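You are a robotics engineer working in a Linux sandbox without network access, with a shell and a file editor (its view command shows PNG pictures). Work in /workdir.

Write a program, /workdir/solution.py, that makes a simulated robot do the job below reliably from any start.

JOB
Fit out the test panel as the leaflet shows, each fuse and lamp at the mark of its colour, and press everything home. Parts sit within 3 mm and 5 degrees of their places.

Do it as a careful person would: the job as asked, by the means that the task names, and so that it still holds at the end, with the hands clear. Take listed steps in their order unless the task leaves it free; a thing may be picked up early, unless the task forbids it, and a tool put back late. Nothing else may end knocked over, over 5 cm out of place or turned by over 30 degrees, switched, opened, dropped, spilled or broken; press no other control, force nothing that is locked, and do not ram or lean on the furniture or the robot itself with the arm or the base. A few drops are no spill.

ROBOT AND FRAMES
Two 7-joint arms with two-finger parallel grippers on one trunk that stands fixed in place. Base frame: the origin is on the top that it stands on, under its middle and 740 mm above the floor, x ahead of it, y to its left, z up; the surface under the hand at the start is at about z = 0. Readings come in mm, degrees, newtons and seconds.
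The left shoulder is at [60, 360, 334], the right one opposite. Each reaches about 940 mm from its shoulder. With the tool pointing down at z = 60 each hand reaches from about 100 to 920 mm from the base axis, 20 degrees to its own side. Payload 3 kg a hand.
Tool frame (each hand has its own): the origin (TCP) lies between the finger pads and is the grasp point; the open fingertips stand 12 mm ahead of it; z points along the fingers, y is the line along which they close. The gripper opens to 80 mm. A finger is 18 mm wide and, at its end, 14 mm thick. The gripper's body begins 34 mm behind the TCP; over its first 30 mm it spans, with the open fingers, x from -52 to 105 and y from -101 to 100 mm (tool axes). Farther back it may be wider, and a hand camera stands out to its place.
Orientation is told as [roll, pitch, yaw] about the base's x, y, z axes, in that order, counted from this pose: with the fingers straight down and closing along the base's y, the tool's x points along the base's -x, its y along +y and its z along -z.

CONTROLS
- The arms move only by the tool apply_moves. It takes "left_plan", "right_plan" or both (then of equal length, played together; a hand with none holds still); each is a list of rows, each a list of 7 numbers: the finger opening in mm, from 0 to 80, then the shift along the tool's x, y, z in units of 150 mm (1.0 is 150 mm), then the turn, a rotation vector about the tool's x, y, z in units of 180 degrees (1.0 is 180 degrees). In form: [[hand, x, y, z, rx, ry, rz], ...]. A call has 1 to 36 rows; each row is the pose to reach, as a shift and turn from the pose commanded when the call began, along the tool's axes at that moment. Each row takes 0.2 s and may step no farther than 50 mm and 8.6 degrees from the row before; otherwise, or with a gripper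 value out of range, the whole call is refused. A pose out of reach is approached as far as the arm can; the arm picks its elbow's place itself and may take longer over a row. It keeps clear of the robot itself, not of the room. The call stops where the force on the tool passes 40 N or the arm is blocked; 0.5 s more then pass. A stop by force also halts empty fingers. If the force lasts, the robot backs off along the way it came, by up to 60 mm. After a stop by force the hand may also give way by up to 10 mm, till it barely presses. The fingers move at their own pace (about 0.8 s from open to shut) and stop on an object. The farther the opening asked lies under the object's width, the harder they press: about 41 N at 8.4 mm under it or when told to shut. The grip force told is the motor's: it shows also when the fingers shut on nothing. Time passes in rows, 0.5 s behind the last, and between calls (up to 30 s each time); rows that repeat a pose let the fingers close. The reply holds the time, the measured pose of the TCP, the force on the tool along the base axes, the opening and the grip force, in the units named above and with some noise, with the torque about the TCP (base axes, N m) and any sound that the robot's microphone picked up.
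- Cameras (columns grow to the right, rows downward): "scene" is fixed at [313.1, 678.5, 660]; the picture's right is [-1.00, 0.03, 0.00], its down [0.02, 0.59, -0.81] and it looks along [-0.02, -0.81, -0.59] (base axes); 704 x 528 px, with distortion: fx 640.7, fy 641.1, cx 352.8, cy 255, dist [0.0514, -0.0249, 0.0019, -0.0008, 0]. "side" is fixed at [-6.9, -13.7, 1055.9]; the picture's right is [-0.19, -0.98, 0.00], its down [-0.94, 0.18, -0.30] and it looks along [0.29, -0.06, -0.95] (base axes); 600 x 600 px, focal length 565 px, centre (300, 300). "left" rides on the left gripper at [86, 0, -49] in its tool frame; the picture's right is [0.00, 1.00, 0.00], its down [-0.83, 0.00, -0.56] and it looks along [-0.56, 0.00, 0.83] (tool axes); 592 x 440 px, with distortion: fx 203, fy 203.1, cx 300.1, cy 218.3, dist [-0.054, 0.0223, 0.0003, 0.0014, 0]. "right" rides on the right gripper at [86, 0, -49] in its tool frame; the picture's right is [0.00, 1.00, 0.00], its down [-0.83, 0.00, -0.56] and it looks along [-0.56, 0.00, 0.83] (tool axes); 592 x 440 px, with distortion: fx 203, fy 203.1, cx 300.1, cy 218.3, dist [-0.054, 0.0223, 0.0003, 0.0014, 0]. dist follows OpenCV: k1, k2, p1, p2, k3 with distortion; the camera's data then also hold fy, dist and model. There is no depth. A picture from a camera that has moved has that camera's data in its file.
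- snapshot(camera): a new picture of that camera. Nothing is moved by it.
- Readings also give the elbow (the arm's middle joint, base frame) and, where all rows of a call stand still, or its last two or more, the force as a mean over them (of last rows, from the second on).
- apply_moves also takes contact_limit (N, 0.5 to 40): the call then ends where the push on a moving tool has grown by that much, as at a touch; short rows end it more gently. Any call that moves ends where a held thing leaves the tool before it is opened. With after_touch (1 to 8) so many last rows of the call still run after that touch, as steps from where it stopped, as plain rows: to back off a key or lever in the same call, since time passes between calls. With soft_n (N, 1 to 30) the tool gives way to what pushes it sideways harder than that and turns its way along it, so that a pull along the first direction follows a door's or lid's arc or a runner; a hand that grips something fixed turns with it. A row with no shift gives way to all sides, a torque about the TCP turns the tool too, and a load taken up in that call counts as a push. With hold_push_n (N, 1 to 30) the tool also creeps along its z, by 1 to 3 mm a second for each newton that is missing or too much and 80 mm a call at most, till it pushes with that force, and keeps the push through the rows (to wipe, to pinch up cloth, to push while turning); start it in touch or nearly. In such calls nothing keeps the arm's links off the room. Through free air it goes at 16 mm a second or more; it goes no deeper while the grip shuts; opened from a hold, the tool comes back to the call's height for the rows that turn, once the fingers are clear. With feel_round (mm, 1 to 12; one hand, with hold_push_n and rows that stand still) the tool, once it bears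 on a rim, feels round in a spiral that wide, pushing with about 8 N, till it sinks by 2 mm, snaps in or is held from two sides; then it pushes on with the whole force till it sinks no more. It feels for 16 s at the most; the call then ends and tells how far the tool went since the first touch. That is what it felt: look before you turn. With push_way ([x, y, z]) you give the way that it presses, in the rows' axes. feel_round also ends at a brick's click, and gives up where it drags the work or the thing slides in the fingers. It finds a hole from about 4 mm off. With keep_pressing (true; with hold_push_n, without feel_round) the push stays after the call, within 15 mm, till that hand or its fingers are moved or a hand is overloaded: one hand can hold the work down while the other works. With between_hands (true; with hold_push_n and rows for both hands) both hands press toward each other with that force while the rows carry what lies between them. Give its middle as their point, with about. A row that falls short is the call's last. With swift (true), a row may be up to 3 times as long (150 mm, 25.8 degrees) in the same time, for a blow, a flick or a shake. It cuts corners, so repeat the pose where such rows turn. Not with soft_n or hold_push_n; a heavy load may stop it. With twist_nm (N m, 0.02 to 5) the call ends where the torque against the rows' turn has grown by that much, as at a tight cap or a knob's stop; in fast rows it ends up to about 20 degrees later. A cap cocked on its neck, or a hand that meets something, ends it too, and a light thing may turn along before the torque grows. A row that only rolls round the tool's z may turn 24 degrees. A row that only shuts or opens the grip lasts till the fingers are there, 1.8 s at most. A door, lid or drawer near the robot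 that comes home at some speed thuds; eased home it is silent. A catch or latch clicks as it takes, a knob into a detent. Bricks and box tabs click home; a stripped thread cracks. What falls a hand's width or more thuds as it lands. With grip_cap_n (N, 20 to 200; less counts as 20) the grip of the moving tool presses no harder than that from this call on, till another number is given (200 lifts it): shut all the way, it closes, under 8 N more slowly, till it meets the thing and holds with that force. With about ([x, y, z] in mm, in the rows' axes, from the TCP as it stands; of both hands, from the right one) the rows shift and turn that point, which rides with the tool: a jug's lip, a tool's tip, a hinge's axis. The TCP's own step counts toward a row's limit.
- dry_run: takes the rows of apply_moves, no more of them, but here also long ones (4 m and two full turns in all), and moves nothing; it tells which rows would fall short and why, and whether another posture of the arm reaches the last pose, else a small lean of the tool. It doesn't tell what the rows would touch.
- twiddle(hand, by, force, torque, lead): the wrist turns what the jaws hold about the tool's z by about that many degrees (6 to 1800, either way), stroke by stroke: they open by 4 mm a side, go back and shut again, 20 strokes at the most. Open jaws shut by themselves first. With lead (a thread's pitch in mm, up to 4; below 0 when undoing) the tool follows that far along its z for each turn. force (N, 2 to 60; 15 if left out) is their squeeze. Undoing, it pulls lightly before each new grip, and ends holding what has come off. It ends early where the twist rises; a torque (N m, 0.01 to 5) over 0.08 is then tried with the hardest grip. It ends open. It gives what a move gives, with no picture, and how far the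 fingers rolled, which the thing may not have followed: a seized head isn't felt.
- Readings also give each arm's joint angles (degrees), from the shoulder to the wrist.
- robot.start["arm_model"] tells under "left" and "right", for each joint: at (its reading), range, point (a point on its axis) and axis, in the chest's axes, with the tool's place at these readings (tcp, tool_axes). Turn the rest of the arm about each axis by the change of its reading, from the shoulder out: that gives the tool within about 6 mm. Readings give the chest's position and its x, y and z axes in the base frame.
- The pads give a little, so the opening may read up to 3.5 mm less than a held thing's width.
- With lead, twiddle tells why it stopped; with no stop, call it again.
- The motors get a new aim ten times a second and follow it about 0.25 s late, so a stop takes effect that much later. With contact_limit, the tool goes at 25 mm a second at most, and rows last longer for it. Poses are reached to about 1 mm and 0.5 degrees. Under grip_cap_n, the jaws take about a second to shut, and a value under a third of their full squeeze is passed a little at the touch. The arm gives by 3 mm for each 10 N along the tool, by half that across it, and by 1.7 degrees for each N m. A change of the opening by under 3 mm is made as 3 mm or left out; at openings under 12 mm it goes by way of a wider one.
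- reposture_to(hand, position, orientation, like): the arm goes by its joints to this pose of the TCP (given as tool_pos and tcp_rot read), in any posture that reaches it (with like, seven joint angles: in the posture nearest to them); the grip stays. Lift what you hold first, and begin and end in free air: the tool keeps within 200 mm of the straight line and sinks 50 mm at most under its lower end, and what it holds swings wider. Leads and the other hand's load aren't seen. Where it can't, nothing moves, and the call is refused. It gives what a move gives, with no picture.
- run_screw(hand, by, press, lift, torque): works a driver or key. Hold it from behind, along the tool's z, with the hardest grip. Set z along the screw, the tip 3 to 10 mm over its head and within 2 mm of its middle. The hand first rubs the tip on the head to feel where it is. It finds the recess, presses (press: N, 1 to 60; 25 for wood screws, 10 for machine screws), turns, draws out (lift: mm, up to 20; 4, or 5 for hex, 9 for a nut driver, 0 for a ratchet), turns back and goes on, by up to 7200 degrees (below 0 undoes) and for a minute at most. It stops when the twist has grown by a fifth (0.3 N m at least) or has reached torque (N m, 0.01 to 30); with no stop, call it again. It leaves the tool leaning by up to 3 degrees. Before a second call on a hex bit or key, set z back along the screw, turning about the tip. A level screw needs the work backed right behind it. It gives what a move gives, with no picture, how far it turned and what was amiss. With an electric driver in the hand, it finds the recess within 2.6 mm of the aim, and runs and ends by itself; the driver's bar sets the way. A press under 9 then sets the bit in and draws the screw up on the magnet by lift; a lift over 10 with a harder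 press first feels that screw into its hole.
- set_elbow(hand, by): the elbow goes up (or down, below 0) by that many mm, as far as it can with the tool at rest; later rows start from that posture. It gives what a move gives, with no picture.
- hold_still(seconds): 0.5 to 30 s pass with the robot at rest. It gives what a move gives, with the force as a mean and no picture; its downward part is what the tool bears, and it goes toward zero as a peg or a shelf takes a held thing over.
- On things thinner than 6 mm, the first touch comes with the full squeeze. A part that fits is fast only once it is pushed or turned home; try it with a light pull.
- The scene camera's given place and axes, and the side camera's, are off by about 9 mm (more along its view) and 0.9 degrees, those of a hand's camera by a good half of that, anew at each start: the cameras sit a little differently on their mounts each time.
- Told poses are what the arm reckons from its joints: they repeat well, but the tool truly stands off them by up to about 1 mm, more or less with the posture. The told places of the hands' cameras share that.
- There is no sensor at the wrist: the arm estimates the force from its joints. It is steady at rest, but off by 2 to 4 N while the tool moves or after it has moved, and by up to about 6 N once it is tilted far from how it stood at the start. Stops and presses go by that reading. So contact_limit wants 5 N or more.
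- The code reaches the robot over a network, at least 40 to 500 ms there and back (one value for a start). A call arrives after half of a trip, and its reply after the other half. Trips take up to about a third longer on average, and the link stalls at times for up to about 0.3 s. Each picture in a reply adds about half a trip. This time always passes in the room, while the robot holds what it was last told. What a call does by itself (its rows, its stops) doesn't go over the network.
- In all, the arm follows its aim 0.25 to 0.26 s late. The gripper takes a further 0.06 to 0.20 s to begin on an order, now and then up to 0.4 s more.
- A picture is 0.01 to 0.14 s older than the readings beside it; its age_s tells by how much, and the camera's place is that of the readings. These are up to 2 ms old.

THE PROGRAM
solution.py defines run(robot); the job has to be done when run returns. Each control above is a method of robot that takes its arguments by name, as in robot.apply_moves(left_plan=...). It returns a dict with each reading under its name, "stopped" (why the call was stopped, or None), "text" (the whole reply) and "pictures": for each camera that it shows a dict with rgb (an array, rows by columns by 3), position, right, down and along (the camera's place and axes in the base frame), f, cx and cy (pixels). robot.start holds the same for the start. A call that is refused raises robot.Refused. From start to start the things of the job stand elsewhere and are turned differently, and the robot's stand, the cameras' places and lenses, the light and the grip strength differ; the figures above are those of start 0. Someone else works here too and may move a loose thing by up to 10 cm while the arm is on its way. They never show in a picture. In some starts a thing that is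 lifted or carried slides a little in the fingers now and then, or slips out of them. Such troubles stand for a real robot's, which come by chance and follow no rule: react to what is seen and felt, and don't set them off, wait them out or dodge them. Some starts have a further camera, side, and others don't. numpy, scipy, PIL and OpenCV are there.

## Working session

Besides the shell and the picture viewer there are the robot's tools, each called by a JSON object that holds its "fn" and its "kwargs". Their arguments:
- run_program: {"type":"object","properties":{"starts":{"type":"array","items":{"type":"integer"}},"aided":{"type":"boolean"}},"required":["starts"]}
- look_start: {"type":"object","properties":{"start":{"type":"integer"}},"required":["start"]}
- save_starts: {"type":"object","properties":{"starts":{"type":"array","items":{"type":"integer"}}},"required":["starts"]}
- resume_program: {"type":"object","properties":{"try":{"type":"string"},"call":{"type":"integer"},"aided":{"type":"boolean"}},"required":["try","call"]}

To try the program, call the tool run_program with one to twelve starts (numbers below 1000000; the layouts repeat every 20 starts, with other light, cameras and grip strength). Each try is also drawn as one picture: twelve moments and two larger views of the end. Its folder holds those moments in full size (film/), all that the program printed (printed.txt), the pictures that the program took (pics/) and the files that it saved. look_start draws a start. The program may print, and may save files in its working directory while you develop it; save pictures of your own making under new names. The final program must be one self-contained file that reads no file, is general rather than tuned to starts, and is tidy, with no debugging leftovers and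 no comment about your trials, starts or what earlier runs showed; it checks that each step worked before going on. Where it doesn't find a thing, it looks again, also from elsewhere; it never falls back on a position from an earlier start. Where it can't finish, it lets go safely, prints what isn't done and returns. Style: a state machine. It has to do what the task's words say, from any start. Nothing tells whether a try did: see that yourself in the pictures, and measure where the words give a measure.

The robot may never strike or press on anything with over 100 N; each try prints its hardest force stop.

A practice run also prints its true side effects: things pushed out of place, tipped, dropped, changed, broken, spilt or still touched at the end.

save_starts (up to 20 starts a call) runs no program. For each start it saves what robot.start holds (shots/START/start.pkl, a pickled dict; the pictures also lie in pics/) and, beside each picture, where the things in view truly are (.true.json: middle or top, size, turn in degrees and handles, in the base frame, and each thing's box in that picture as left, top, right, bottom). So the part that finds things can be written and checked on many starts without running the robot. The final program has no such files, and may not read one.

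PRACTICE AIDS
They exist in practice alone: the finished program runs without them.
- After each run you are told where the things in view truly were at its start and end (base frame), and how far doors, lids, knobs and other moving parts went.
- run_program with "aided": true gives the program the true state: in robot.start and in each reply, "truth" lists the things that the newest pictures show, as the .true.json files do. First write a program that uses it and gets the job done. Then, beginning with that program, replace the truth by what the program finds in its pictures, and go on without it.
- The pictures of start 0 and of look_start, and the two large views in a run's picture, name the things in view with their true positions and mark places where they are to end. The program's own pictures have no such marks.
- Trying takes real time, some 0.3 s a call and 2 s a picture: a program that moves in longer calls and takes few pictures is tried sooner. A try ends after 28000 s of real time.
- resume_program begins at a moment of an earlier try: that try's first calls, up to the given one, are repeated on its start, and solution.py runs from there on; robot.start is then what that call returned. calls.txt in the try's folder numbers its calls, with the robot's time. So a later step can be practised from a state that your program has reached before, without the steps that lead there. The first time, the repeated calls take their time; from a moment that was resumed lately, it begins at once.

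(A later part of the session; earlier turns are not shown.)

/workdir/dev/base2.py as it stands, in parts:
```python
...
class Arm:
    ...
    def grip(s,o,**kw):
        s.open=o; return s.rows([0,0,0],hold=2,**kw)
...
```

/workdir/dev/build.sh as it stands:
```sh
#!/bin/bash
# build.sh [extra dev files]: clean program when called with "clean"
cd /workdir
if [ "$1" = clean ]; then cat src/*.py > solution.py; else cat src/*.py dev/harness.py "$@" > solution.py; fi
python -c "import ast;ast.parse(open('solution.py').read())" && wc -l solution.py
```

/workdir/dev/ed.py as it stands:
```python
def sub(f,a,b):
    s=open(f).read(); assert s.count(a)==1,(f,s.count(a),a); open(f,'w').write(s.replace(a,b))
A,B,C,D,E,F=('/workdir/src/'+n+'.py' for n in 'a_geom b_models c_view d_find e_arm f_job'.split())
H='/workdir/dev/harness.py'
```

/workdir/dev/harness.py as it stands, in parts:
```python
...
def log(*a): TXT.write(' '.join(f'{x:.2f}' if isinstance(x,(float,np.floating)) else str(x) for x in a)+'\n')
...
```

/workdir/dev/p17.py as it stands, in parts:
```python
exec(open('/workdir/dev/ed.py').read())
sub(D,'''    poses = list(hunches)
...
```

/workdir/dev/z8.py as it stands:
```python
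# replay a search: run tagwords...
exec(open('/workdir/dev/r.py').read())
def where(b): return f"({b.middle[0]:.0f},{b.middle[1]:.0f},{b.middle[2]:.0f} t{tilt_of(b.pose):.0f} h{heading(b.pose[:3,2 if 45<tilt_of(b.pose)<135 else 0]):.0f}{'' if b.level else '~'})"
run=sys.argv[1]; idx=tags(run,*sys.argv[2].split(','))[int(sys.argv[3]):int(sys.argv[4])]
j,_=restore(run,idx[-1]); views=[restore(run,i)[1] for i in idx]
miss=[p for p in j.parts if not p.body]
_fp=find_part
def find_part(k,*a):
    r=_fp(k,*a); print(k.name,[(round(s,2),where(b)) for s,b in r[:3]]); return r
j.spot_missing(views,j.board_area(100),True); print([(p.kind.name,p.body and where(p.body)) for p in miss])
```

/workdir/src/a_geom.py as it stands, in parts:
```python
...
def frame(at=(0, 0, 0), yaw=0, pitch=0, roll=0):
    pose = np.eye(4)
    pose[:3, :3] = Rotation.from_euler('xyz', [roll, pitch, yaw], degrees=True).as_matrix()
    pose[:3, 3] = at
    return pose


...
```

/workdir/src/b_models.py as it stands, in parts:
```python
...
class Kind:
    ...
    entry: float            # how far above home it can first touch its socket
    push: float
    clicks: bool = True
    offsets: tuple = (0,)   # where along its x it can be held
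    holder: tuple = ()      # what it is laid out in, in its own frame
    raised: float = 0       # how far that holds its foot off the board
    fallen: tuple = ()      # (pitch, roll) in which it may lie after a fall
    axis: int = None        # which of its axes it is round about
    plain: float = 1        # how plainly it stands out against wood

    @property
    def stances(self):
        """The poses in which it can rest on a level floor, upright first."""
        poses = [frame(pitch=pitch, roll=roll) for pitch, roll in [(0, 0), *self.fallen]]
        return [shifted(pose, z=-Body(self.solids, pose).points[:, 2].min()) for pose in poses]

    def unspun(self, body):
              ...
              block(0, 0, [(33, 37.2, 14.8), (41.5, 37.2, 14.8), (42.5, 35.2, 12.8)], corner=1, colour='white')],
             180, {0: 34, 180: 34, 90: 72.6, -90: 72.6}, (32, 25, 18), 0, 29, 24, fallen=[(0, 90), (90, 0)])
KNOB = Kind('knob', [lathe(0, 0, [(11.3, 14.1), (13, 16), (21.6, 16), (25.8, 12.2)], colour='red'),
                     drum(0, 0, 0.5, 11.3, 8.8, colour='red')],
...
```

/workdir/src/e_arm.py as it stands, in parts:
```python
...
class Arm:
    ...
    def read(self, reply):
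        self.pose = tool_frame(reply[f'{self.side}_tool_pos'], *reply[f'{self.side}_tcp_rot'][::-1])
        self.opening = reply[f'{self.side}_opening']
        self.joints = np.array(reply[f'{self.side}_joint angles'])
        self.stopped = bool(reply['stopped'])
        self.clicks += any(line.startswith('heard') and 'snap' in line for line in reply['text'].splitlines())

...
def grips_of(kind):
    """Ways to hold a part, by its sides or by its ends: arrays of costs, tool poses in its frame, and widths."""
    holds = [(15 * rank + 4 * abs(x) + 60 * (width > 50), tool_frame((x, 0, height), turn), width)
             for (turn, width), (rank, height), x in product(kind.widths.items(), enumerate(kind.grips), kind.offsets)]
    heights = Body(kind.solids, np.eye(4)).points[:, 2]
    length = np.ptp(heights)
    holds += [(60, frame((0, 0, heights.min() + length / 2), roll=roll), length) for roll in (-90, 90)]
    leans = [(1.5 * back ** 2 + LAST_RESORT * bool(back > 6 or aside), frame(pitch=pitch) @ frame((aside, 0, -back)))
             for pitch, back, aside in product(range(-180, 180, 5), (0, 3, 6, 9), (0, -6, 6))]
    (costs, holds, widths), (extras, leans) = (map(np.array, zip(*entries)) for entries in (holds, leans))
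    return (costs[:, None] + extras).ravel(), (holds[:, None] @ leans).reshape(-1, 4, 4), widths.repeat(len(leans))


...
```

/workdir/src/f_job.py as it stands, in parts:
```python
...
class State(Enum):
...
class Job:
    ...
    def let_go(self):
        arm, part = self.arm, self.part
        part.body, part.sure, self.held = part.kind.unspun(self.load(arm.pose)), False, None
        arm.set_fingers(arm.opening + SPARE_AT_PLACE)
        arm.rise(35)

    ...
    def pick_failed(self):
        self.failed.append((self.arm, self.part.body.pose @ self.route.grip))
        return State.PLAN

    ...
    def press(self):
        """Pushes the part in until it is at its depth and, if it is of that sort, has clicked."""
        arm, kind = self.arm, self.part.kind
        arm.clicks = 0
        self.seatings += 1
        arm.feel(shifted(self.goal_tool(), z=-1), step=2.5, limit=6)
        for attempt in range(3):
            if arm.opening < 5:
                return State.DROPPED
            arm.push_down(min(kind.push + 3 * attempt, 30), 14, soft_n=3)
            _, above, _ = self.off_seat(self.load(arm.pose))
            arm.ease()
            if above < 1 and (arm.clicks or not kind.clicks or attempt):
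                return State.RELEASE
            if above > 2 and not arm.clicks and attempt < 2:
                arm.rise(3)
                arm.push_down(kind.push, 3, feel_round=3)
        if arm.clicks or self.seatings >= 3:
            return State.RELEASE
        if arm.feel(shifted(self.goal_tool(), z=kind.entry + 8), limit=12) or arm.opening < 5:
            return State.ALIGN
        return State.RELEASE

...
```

View /workdir/pics/a.png

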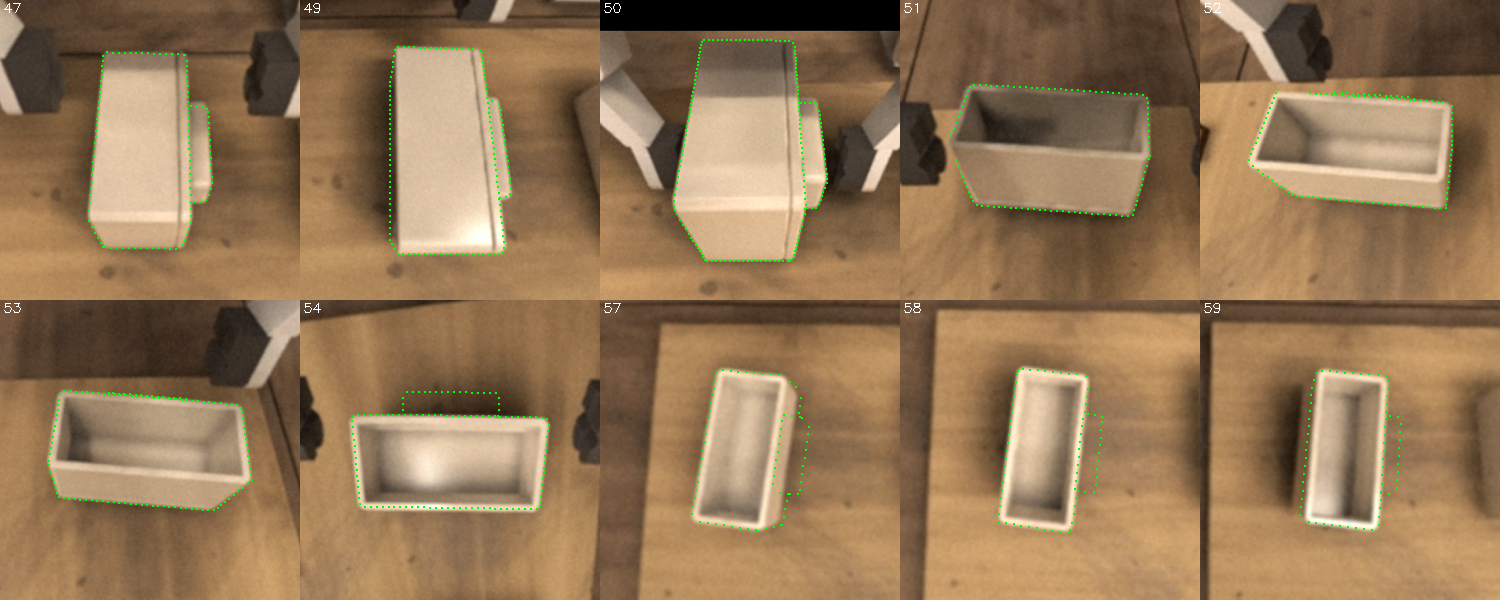

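```bash
cd /workdir; cat > dev/p18.py <<'EOF'
exec(open('/workdir/dev/ed.py').read())
sub(B,"""180, {0: 34, 180: 34, 90: 72.6, -90: 72.6}, (32, 25, 18), 0, 29, 24, fallen=[(0, 90), (90, 0)])""",
"""180, {0: 34, 180: 34, 90: 72.6, -90: 72.6}, (32, 25, 18), 0, 29, 24,
             fallen=[(0, 90), (90, 0), (180, 0)], hollow=True)""")
sub(B,"""    plain: float = 1 ""","""    hollow: bool = False    # its foot is open, so a finger finds no hold there
    plain: float = 1 """)
sub(E,"""    holds += [(60, frame((0, 0, heights.min() + length / 2), roll=roll), length) for roll in (-90, 90)]
""","""    if not kind.hollow:
        holds += [(60, frame((0, 0, heights.min() + length / 2), roll=roll), length) for roll in (-90, 90)]
""")
EOF
python dev/p18.py; python dev/z8.py 029_start62 cover,search 3 6; python dev/z8.py 029_start62 cover,search 0 3
cat > dev/snaps.py <<'EOF'
import glob,re,sys,collections
tot=collections.Counter(); 
for f in sorted(glob.glob('/workdir/runs/0[12][0-9]_start*/log.txt')):
    if f.split('/')[3][:3]<'020': continue
    t=open(f).read()
    for m in re.finditer(r'## ([a-z ]+) press t[^\n]*\n(.*?)(?=## )',t,re.S):
        k=m.group(1).replace('red ','').replace('blue ','').replace('yellow ',''); b=m.group(2)
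        pushes=re.findall(r"'hold_push_n': (\d+), 'soft_n'",b); pushes=[p for p in pushes if p!='5']
        snap='snap' in b
        tot[k,snap,len(pushes)]+=1
        if 'capac' not in k and (not snap or len(pushes)>1): print(f.split('/')[3],m.group(1),snap,pushes,re.findall(r'off_seat (\[.*?\])',b))
for k,v in sorted(tot.items()): print(k,v)
EOF
python dev/snaps.py
```

```text
fuse cover [(0.75, '(400,204,32 t180 h174)'), (0.75, '(400,204,32 t180 h-6)'), (np.float64(0.51), '(399,199,39 t92 h-96~)')]
[('fuse cover', '(400,204,32 t180 h174)')]
fuse cover [(0.68, '(407,183,28 t90 h-92)'), (0.68, '(407,183,28 t90 h-92)'), (0.5, '(407,188,33 t0 h-2)')]
[('fuse cover', '(407,183,28 t90 h-92)')]
020_start12 red lamp True ['20', '23', '26'] ['[0.9 3.1 0.2]', '[0.9 3.  0.2]', '[1.  2.9 0.2]']
021_start14 yellow lamp True ['20', '23', '26'] ['[0.7 1.3 0.1]', '[0.7 1.3 0.1]', '[0.7 1.3 0.2]']
021_start15 fuse cover True ['24', '27', '30'] ['[0.2 1.2 1.2]', '[0.2 1.1 1.3]', '[0.1 1.  1.5]']
022_start17 blue fuse True ['22', '25'] ['[0.3 1.4 0.4]', '[ 0.2 -0.8  0.4]']
022_start17 yellow fuse True ['22', '25'] ['[0.1 1.  0.2]', '[ 0.4 -2.4  0.6]']
022_start20 red fuse True ['22', '25'] ['[0.2 0.4 0.5]', '[ 0.6 -2.3  0.4]']
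022_start21 yellow lamp True ['20', '23', '26'] ['[1.4 1.3 0.1]', '[1.5 1.3 0. ]', '[1.7 1.3 0.3]']
022_start22 relay True ['25', '28'] ['[ 0.8 10.6  0.2]', '[0.5 0.4 0.4]']
022_start23 red fuse True ['22', '25'] ['[ 0.6 -0.   1.6]', '[ 0.5 -1.8  1.6]']
022_start24 red fuse False ['22', '25'] ['[0.1 1.3 0.6]', '[0.2 0.8 0.3]']
022_start24 relay True ['25', '28'] ['[0.7 9.9 0.1]', '[ 0.9 -0.9  0.1]']
022_start25 blue fuse False ['22', '25'] ['[0.7 0.  0.2]', '[0.7 0.  0.2]']
024_start19 relay False ['25', '28'] ['[0.3 2.5 0.9]', '[ 1.8 -0.4  3.7]']
024_start32 knob True ['22', '25'] ['[0.4 0.3 0.1]', '[ 0.3 -1.1  0.5]']
024_start33 fuse cover True ['24', '27'] ['[0.9 4.7 0.6]', '[ 6.1 -1.   4.2]']
024_start36 yellow fuse True ['22', '25'] ['[0.1 1.4 0.5]', '[ 0.2 -2.   0.4]']
025_start36 fuse cover True ['24', '27', '30'] ['[0.3 4.4 0.7]', '[0.3 4.4 0.7]', '[0.3 4.4 0.6]']
025_start40 red fuse True ['22', '25', '28'] ['[0.4 1.6 0.8]', '[0.4 1.1 0.6]', '[ 0.6 -1.4  0.4]']
025_start40 yellow lamp True ['20', '23', '26'] ['[1.  1.2 0.1]', '[1.3 1.2 0.1]', '[1.3 1.2 0.2]']
025_start42 fuse cover True ['24', '27', '30'] ['[0.9 2.8 1.9]', '[0.9 2.7 1.9]', '[0.9 2.6 2. ]']
025_start43 yellow fuse True ['22', '25'] ['[0.3 0.8 0.7]', '[ 0.3 -2.   0.5]']
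025_start43 red fuse True ['22', '25'] ['[0.5 1.5 0.4]', '[ 0.4 -1.8  0.7]']
025_start45 relay True ['25', '28'] ['[0.3 3.6 0.6]', '[ 0.8 -0.   1.4]']
026_start36 relay True ['25', '28'] ['[0.3 3.  0.1]', '[ 1.  -1.1  1.3]']
027_start48 red fuse True ['22', '25', '28'] ['[0.3 1.4 0.2]', '[0.4 1.2 0.2]', '[ 0.2 -2.2  0.7]']
027_start49 yellow fuse False ['22', '25'] ['[ 1.2 -0.9  0.4]', '[ 1.2 -1.   0.6]']
027_start49 yellow lamp True ['20', '23', '26'] ['[1.  1.2 0.3]', '[1.2 1.2 0.2]', '[1.3 1.2 0.3]']
027_start54 yellow fuse False ['22', '25', '28'] ['[0.8 1.5 0.8]', '[0.8 1.4 1. ]', '[0.7 1.3 1.1]']
027_start54 red fuse False ['22', '25', '28'] ['[0.6 1.2 0.9]', '[0.5 1.2 1. ]', '[0.5 1.1 1.1]']
027_start56 red fuse True ['22', '25'] ['[0.4 0.4 1.3]', '[ 0.5 -2.4  4.6]']
027_start56 relay True ['25', '28'] ['[0.5 9.  0.1]', '[ 0.7 -1.8  0.5]']
028_start0 fuse cover False ['24', '27', '30'] ['[ 1.9 32.1  3.6]', '[ 6.1 26.5 19.1]', '[ 5.  24.8 23.7]']
028_start0 fuse cover False ['24', '27', '30'] ['[ 2.8 33.7  3. ]', '[ 8.3 31.8  8.4]', '[13.1 27.3 19.6]']
028_start0 fuse cover False ['24', '27', '30'] ['[ 3.2 33.2  4.2]', '[ 2.1 32.   7.4]', '[ 6.3 27.9 18.7]']
028_start14 yellow fuse False ['22', '25', '28'] ['[0.3 1.6 0.9]', '[0.2 1.5 0.8]', '[0.2 1.4 0.8]']
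028_start14 red fuse False ['22', '25', '28'] ['[0.2 4.  1.1]', '[0.4 3.8 0.8]', '[0.6 3.4 1. ]']
028_start31 yellow fuse True ['22', '25'] ['[0.1 2.2 0.4]', '[ 0.1 -0.9  1. ]']
028_start47 blue lamp False ['20', '23'] ['[ 0.5 -0.6  0.5]', '[ 0.5 -0.7  0.5]']
028_start9 blue fuse False ['22', '25', '28'] ['[0.3 2.2 0.2]', '[0.1 1.7 1. ]', '[0.4 1.6 1. ]']
028_start9 relay True ['25', '28'] ['[0.6 9.1 0.4]', '[ 1.1 -1.2  0.6]']
029_start47 relay True ['25', '28'] ['[0.9 9.4 0.1]', '[ 0.8 -1.1  0.1]']
029_start57 yellow fuse True ['22', '25'] ['[0.5 2.3 0.5]', '[ 0.4 -0.8  4.3]']
029_start57 red fuse True ['22', '25'] ['[0.3 2.5 0.4]', '[ 0.2 -0.7  3.3]']
029_start63 yellow fuse False ['22', '25'] ['[0.2 0.7 0.5]', '[0.3 0.5 0.5]']
029_start65 red fuse True ['22', '25', '28'] ['[0.4 1.4 0.5]', '[0.4 1.2 0.4]', '[ 0.3 -2.2  0.5]']
('big capacitor', False, 1) 65
('fuse', False, 2) 4
('fuse', False, 3) 5
('fuse', True, 1) 185
('fuse', True, 2) 11
('fuse', True, 3) 3
('fuse cover', False, 3) 3
('fuse cover', True, 1) 191
('fuse cover', True, 2) 1
('fuse cover', True, 3) 3
('knob', True, 1) 65
('knob', True, 2) 1
('lamp', False, 2) 1
('lamp', True, 1) 190
('lamp', True, 3) 5
('relay', False, 2) 1
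('relay', True, 1) 119
('relay', True, 2) 7
('small capacitor', False, 1) 64
```

```bash
cd /workdir; ls runs/029_start63 runs/029_start63/film | head -30; sh() { awk -v pat="## $2 plan" 'index($0,pat){c++} c>=1' runs/$1/log.txt | grep -v -E "dry|cpu|pic" | awk '/next_part/{exit} 1' | sed -e 's/ J \[.*\] *\(.*\)$/ \1/' | cut -c1-170 | grep -E "route|held|press|push|off_seat|contact_limit': 6|verify"; }; sh 029_start63 "yellow fuse"; echo; sh 027_start54 "yellow fuse"; echo; sh 027_start54 "red fuse"; echo; sh 027_start49 "yellow fuse"; echo;  sh 029_start65 "red fuse"
```

```text
runs/029_start63:
calls.txt
film
film.png
log.pkl
log.txt
pics
printed.txt
solution.py

runs/029_start63/film:
00_0s.png
01_25s.png
02_61s.png
03_99s.png
04_129s.png
05_163s.png
06_216s.png
07_271s.png
08_338s.png
09_417s.png
10_550s.png
11_650s.png
   off_seat [155.5 -32.1   0.1] sup 0.83
   held True [ -0.3   0.1 -13.6  -0.1  -0.    0.1]
   held True [ -0.3   0.1 -13.5  -0.1   0.   -0. ]
   held True [ -0.3   0.  -13.5  -0.1  -0.1  -0.1]
## yellow fuse press t 150.80 call 83
     mv 84 l 9 {'contact_limit': 6} [240.9 -56.3  66.9] [0. 5. 0.] F [-0.2 -0.4  1.3] w 12.80 stopped in row 8 (left hand): the force on the tool changed by as much as wa
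     mv 85 l 14 {'hold_push_n': 22, 'soft_n': 3} [240.4 -56.1  63.1] [-0.3  4.8 -0.1] F [-2.1 -0.1 23. ] w 12.80 
   off_seat [0.2 0.7 0.5] sup 0.15
     mv 86 l 6 {'hold_push_n': 5, 'soft_n': 3} [240.4 -56.1  63.1] [-0.1  4.9 -0.1] F [-0.3 -3.3  5.4] w 12.80 
     mv 87 l 14 {'hold_push_n': 25, 'soft_n': 3} [240.4 -56.1  62.9] [-0.1  5.5  0. ] F [-0.9 -0.4 25. ] w 12.80 
   off_seat [0.3 0.5 0.5] sup 0.15
     mv 88 l 6 {'hold_push_n': 5, 'soft_n': 3} [240.4 -56.1  62.9] [0.1 5.7 0. ] F [ 1.9 -4.1  4.1] w 12.80 
## yellow fuse verify t 168.20 call 90
   off_seat [ 0.1 -0.3  0.7] sup 0.62

   off_seat [155.1 -32.    0. ] sup 0.74
   held True [ -0.7   1.1 -12.3   0.    0.1  -0.2]
   held True [ -0.7   1.1 -12.3  -0.    0.1  -0. ]
   held True [ -0.7   1.1 -12.4  -0.    0.1  -0.2]
## yellow fuse press t 135.90 call 83
     mv 84 l 9 {'contact_limit': 6} [241.4 -56.1  66.1] [0.1 0.  0.1] F [-0.7 -0.7  1.4] w 12.60 stopped in row 7 (left hand): the force on the tool changed by as much as
     mv 85 l 14 {'hold_push_n': 22, 'soft_n': 3} [241.  -56.1  62.3] [-0.5 -0.7  0. ] F [-2.6  0.7 22.9] w 12.60 
   off_seat [0.8 1.5 0.8] sup 0.45
     mv 86 l 6 {'hold_push_n': 5, 'soft_n': 3} [241.  -56.   62.3] [-0.4 -0.6  0. ] F [ 0.1 -2.5  5. ] w 12.60 
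     mv 87 l 14 {'hold_push_n': 25, 'soft_n': 3} [241.  -56.1  62.2] [-0.7 -0.8  0. ] F [-0.6  0.7 25.7] w 12.60 
   off_seat [0.8 1.4 1. ] sup 0.45
     mv 88 l 6 {'hold_push_n': 5, 'soft_n': 3} [240.9 -56.   62.2] [-0.4 -0.8  0. ] F [-0.2 -2.4  4.6] w 12.60 
     mv 89 l 14 {'hold_push_n': 28, 'soft_n': 3} [240.9 -56.1  62.1] [-0.7 -0.9  0. ] F [-1.3  2.7 30.8] w 12.60 
   off_seat [0.7 1.3 1.1] sup 0.45
     mv 90 l 6 {'hold_push_n': 5, 'soft_n': 3} [240.9 -56.   62.1] [-0.4 -0.8  0. ] F [-0.4 -2.4  4.9] w 12.60 
   held True [  1.3   1.3 -11.8   0.4  -6.2  -0. ]
## yellow fuse press t 157.50 call 93
     mv 94 l 9 {'contact_limit': 6} [240.7 -56.1  64.3] [0.  6.2 0. ] F [-1.  -0.1  0.2] w 12.60 stopped in row 8 (left hand): the force on the tool changed by as much as
     mv 95 l 14 {'hold_push_n': 22, 'soft_n': 3} [240.6 -56.1  59.2] [0.  6.3 0. ] F [-2.5  2.7 22. ] w 12.60 heard: snap
   off_seat [ 0.8 -1.   0.2] sup 0.45
     mv 96 l 6 {'hold_push_n': 5, 'soft_n': 3} [240.6 -56.1  59.2] [ 0.   6.4 -0.1] F [ 0.9 -3.   4.9] w 12.60 
## yellow fuse verify t 167.90 call 98
   off_seat [0.2 0.1 0.3] sup 0.98

   off_seat [162.4 -32.2   0.1] sup 0.85
   held True [  0.2   1.1 -12.8  -0.    0.2   0.1]
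   held True [  0.2   1.1 -12.8  -0.    0.2  -0. ]
   held True [  0.2   1.  -12.6  -0.    0.2  -0.3]
## red fuse press t 187.90 call 116
     mv 117 l 9 {'contact_limit': 6} [240.3   2.   66.4] [-0.6  4.6  0.1] F [ 1.1 -1.   1.9] w 12.80 stopped in row 8 (left hand): the force on the tool changed by as muc
     mv 118 l 14 {'hold_push_n': 22, 'soft_n': 3} [239.6   1.9  62.3] [-0.3  4.   0.2] F [-2.3 -0.9 21.8] w 12.80 
   off_seat [0.6 1.2 0.9] sup 0.28
     mv 119 l 6 {'hold_push_n': 5, 'soft_n': 3} [239.5   2.   62.4] [0.  3.9 0.2] F [ 0.  -2.7  3.2] w 12.80 
     mv 120 l 14 {'hold_push_n': 25, 'soft_n': 3} [239.5   1.9  62.3] [-0.2  3.9  0.2] F [-1.4  2.4 25.4] w 12.80 
   off_seat [0.5 1.2 1. ] sup 0.28
     mv 121 l 6 {'hold_push_n': 5, 'soft_n': 3} [239.5   1.9  62.3] [0.  3.9 0.2] F [ 2.8 -0.5  3.4] w 12.80 
     mv 122 l 14 {'hold_push_n': 28, 'soft_n': 3} [239.4   1.9  62.2] [-0.2  3.8  0.2] F [-1.3  2.7 29. ] w 12.80 
   off_seat [0.5 1.1 1.1] sup 0.28
     mv 123 l 6 {'hold_push_n': 5, 'soft_n': 3} [239.4   2.   62.2] [-0.3  3.7  0.1] F [-0.6 -2.3  5.9] w 12.80 
   held True [  1.8   1.  -12.6   0.   -5.4  -0.6]
## red fuse press t 209.30 call 126
     mv 127 l 9 {'contact_limit': 6} [238.8   1.8  66.4] [-0.1  9.7  0.3] F [-0.7 -0.5  0. ] w 12.80 stopped in row 7 (left hand): the force on the tool changed by as muc
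     mv 128 l 14 {'hold_push_n': 22, 'soft_n': 3} [240.1   1.8  59.6] [0.1 9.6 0.6] F [-2.1  1.4 20.4] w 12.80 heard: snap
   off_seat [ 1.2 -1.4  0.5] sup 0.19
     mv 129 l 6 {'hold_push_n': 5, 'soft_n': 3} [240.    1.8  59.7] [0.2 9.6 0.7] F [ 3.2 -0.3  5.9] w 12.80 
## red fuse verify t 219.60 call 131
   off_seat [ 0.2 -0.3  0.5] sup 0.98

   off_seat [155.4 -32.4   0.1] sup 0.82
   held True [  0.1  -0.6 -13.4   0.1  -0.  180. ]
   held True [   4.    -0.8  -15.5    2.9   -0.1 -179.2]
   held True [   3.4   -0.7  -15.7   -0.    -0.1 -179.1]
## yellow fuse press t 176.80 call 84
     mv 85 l 9 {'contact_limit': 6} [235.6 -55.6  66.9] [ 0.2  2.1 -0.5] F [ 0.2  0.2 -2. ] w 12.70 stopped in row 9 (left hand): the force on the tool changed by as much
     mv 86 l 14 {'hold_push_n': 22, 'soft_n': 3} [236.4 -55.4  63.2] [-0.1  1.9 -0.5] F [-1.   3.2 23.5] w 12.70 
   off_seat [ 1.2 -0.9  0.4] sup 0.18
     mv 87 l 6 {'hold_push_n': 5, 'soft_n': 3} [236.4 -55.4  63.2] [ 0.1  1.9 -0.5] F [ 0.6 -0.1  5.6] w 12.70 
     mv 88 l 14 {'hold_push_n': 25, 'soft_n': 3} [236.4 -55.4  63.1] [-0.2  1.8 -0.5] F [-2.3  1.7 25.6] w 12.70 
   off_seat [ 1.2 -1.   0.6] sup 0.18
     mv 89 l 6 {'hold_push_n': 5, 'soft_n': 3} [236.4 -55.4  63.1] [ 0.1  1.8 -0.5] F [ 0.3 -0.2  5.3] w 12.70 
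## yellow fuse verify t 195.10 call 91
   off_seat [0.1 0.2 6.1] sup 0.92
   off_seat [5.3 4.4 7.3] sup 0.82
   held True [ -2.7  -0.6 -12.9  11.5  -0.1 179.4]
   held True [ -1.1  -0.7 -13.4   0.8  -0.2 179.9]
   held True [   1.6   -0.6  -14.9    0.2   -0.1 -179.9]
   held True [   1.7   -0.6  -14.9    0.2   -0.2 -180. ]
## yellow fuse press t 248.50 call 131
     mv 132 l 9 {'contact_limit': 6} [237.9 -55.6  67.6] [-0.2  4.7 -0.1] F [ 0.6 -1.   0.2] w 12.70 stopped in row 8 (left hand): the force on the tool changed by as muc
     mv 133 l 14 {'hold_push_n': 22, 'soft_n': 3} [238.  -55.7  62.1] [0.6 4.7 0. ] F [-0.6 -1.9 19.3] w 12.70 heard: snap
   off_seat [ 0.7 -1.2  0.7] sup 0.40
     mv 134 l 6 {'hold_push_n': 5, 'soft_n': 3} [238.  -55.7  62.2] [0.8 4.8 0. ] F [ 0.8 -4.1  4.8] w 12.70 
## yellow fuse verify t 261.00 call 136
   off_seat [ 0.1 -0.4  0.3] sup 0.98

   off_seat [162.2 -32.4   0.3] sup 0.82
   held True [  0.1   0.3 -14.   -0.    0.6  -0.1]
   held True [  0.2   0.3 -13.9  -0.3   0.5  -0.2]
   held True [  0.3   0.2 -13.9  -0.2  -0.   -0.3]
## red fuse press t 180.20 call 106
     mv 107 l 9 {'contact_limit': 6} [240.1   1.8  68.1] [0.1 4.  0.2] F [-0.7  0.8  2.8] w 12.70 stopped in row 8 (left hand): the force on the tool changed by as much a
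     mv 108 l 14 {'hold_push_n': 22, 'soft_n': 3} [239.5   2.1  64.1] [-0.1  3.7  0.2] F [-2.7  3.  22.3] w 12.70 
   off_seat [0.4 1.4 0.5] sup 0.27
     mv 109 l 6 {'hold_push_n': 5, 'soft_n': 3} [239.4   2.2  64.1] [-0.1  3.8  0.2] F [ 0.8 -2.7  4.2] w 12.70 
     mv 110 l 14 {'hold_push_n': 25, 'soft_n': 3} [239.5   2.1  63.9] [-0.1  4.4  0.2] F [-2.2  0.9 24.3] w 12.70 
   off_seat [0.4 1.2 0.4] sup 0.27
     mv 111 l 6 {'hold_push_n': 5, 'soft_n': 3} [239.5   2.1  63.8] [0.1 4.6 0.4] F [ 0.8 -1.6  5.6] w 12.70 
     mv 112 l 14 {'hold_push_n': 28, 'soft_n': 3} [239.8   1.9  60.5] [-0.2  4.5  0.3] F [-0.2  1.7 27.1] w 12.70 heard: snap
   off_seat [ 0.3 -2.2  0.5] sup 0.27
     mv 113 l 6 {'hold_push_n': 5, 'soft_n': 3} [239.8   1.9  60.7] [0.1 4.7 0.3] F [ 0.2 -0.4  7.6] w 12.70 
## red fuse verify t 202.20 call 115
   off_seat [ 0.2 -0.4  0.5] sup 1.00
```

```bash
cd /workdir; cat > dev/p19.py <<'EOF'
exec(open('/workdir/dev/ed.py').read())
sub(F,'''        """Pushes the part in until it is at its depth and, if it is of that sort, has clicked."""
''','''        """Pushes the part in until it is at its depth and, if it is of that sort, has clicked.

        Failing that it is tried with a light pull: if it comes out, it is seated anew, in the end with a new grip.
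        """
''')
sub(F,"""(arm.clicks or not kind.clicks or attempt):""","""(arm.clicks or not kind.clicks):""")
sub(F,"""        if arm.clicks or self.seatings >= 3:
            return State.RELEASE
""","""        if arm.clicks or self.seatings >= 3 and not kind.clicks:
            return State.RELEASE
        if self.seatings >= 3:
            self.let_go()
            return self.pick_failed()
""")
EOF
python dev/p19.py; dev/build.sh; time python dev/y5.py cover 2>&1 | tail -25; cat dev/inj.py
```

```text
1794 solution.py
cover 22 good 0.00@028:14/178 0.60@028:14/71 0.66@028:0/62 0.71@028:9/102 | false 0.89@028:14/178 0.73@028:9/81 0.48@028:0/154

# ======== drop injection (development only)
import random
WHICH=range(14); SHARES=(0.65,0.2,0.15)
INJ={'rng':None,'plan':{},'done':set()}
def HOOK(robot,kw):
    j=NOW['job']
    if INJ['rng'] is None: INJ['rng']=random.Random(int(sum(robot.start['pictures']['left']['rgb'][::7,::7].ravel().astype(int))))
    if j.part is None or j.held is None: return None
    k=j.parts.index(j.part); rng=INJ['rng']
    if k in INJ['done'] or k not in WHICH: return None
    when=INJ['plan'].setdefault(k,rng.choices(['lift','carry','align'],SHARES)[0])
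    if not NOW['state'].endswith(when) or ('contact_limit' in kw and when!='align'): return None
    INJ['done'].add(k)
    key=[n for n in kw if n.endswith('_plan')][0]; rows=kw[key]
    n=rng.randint(1,max(1,len(rows)-1)); w=min(80,j.arm.opening+4)
    new=[list(r) for r in rows[:n]]+[list(rows[min(n+i,len(rows)-1)]) for i in range(2)]
    new[n-1][0]=new[n][0]=new[n+1][0]=w
    robot.apply_moves(**{key:new})
    r=dict(robot.apply_moves(**{key:[[0,0,0,0,0,0,0]]*3})); r['stopped']='injected'; log('   INJECT',when,n,len(rows))
    return r
_fin=Job.finish
def finish(self):
    if self.part and not self.part.home:
        log('   GIVEUP'); PATH[-1].append(('','GIVEUP')); self.part.home=True
        if self.held is not None: self.lower_until_it_rests()
        if self.part.body is None: self.part.body=Body(self.part.kind.solids,frame((0,800,0)))
        return State.NEXT_PART
    return _fin(self)
Job.finish=finish
MOST_TRIES=16
real	2m24.460s
user	4m31.661s
sys	0m1.665s
```

```bash
cd /workdir; dev/build.sh dev/inj.py
```

```text
1825 solution.py
```

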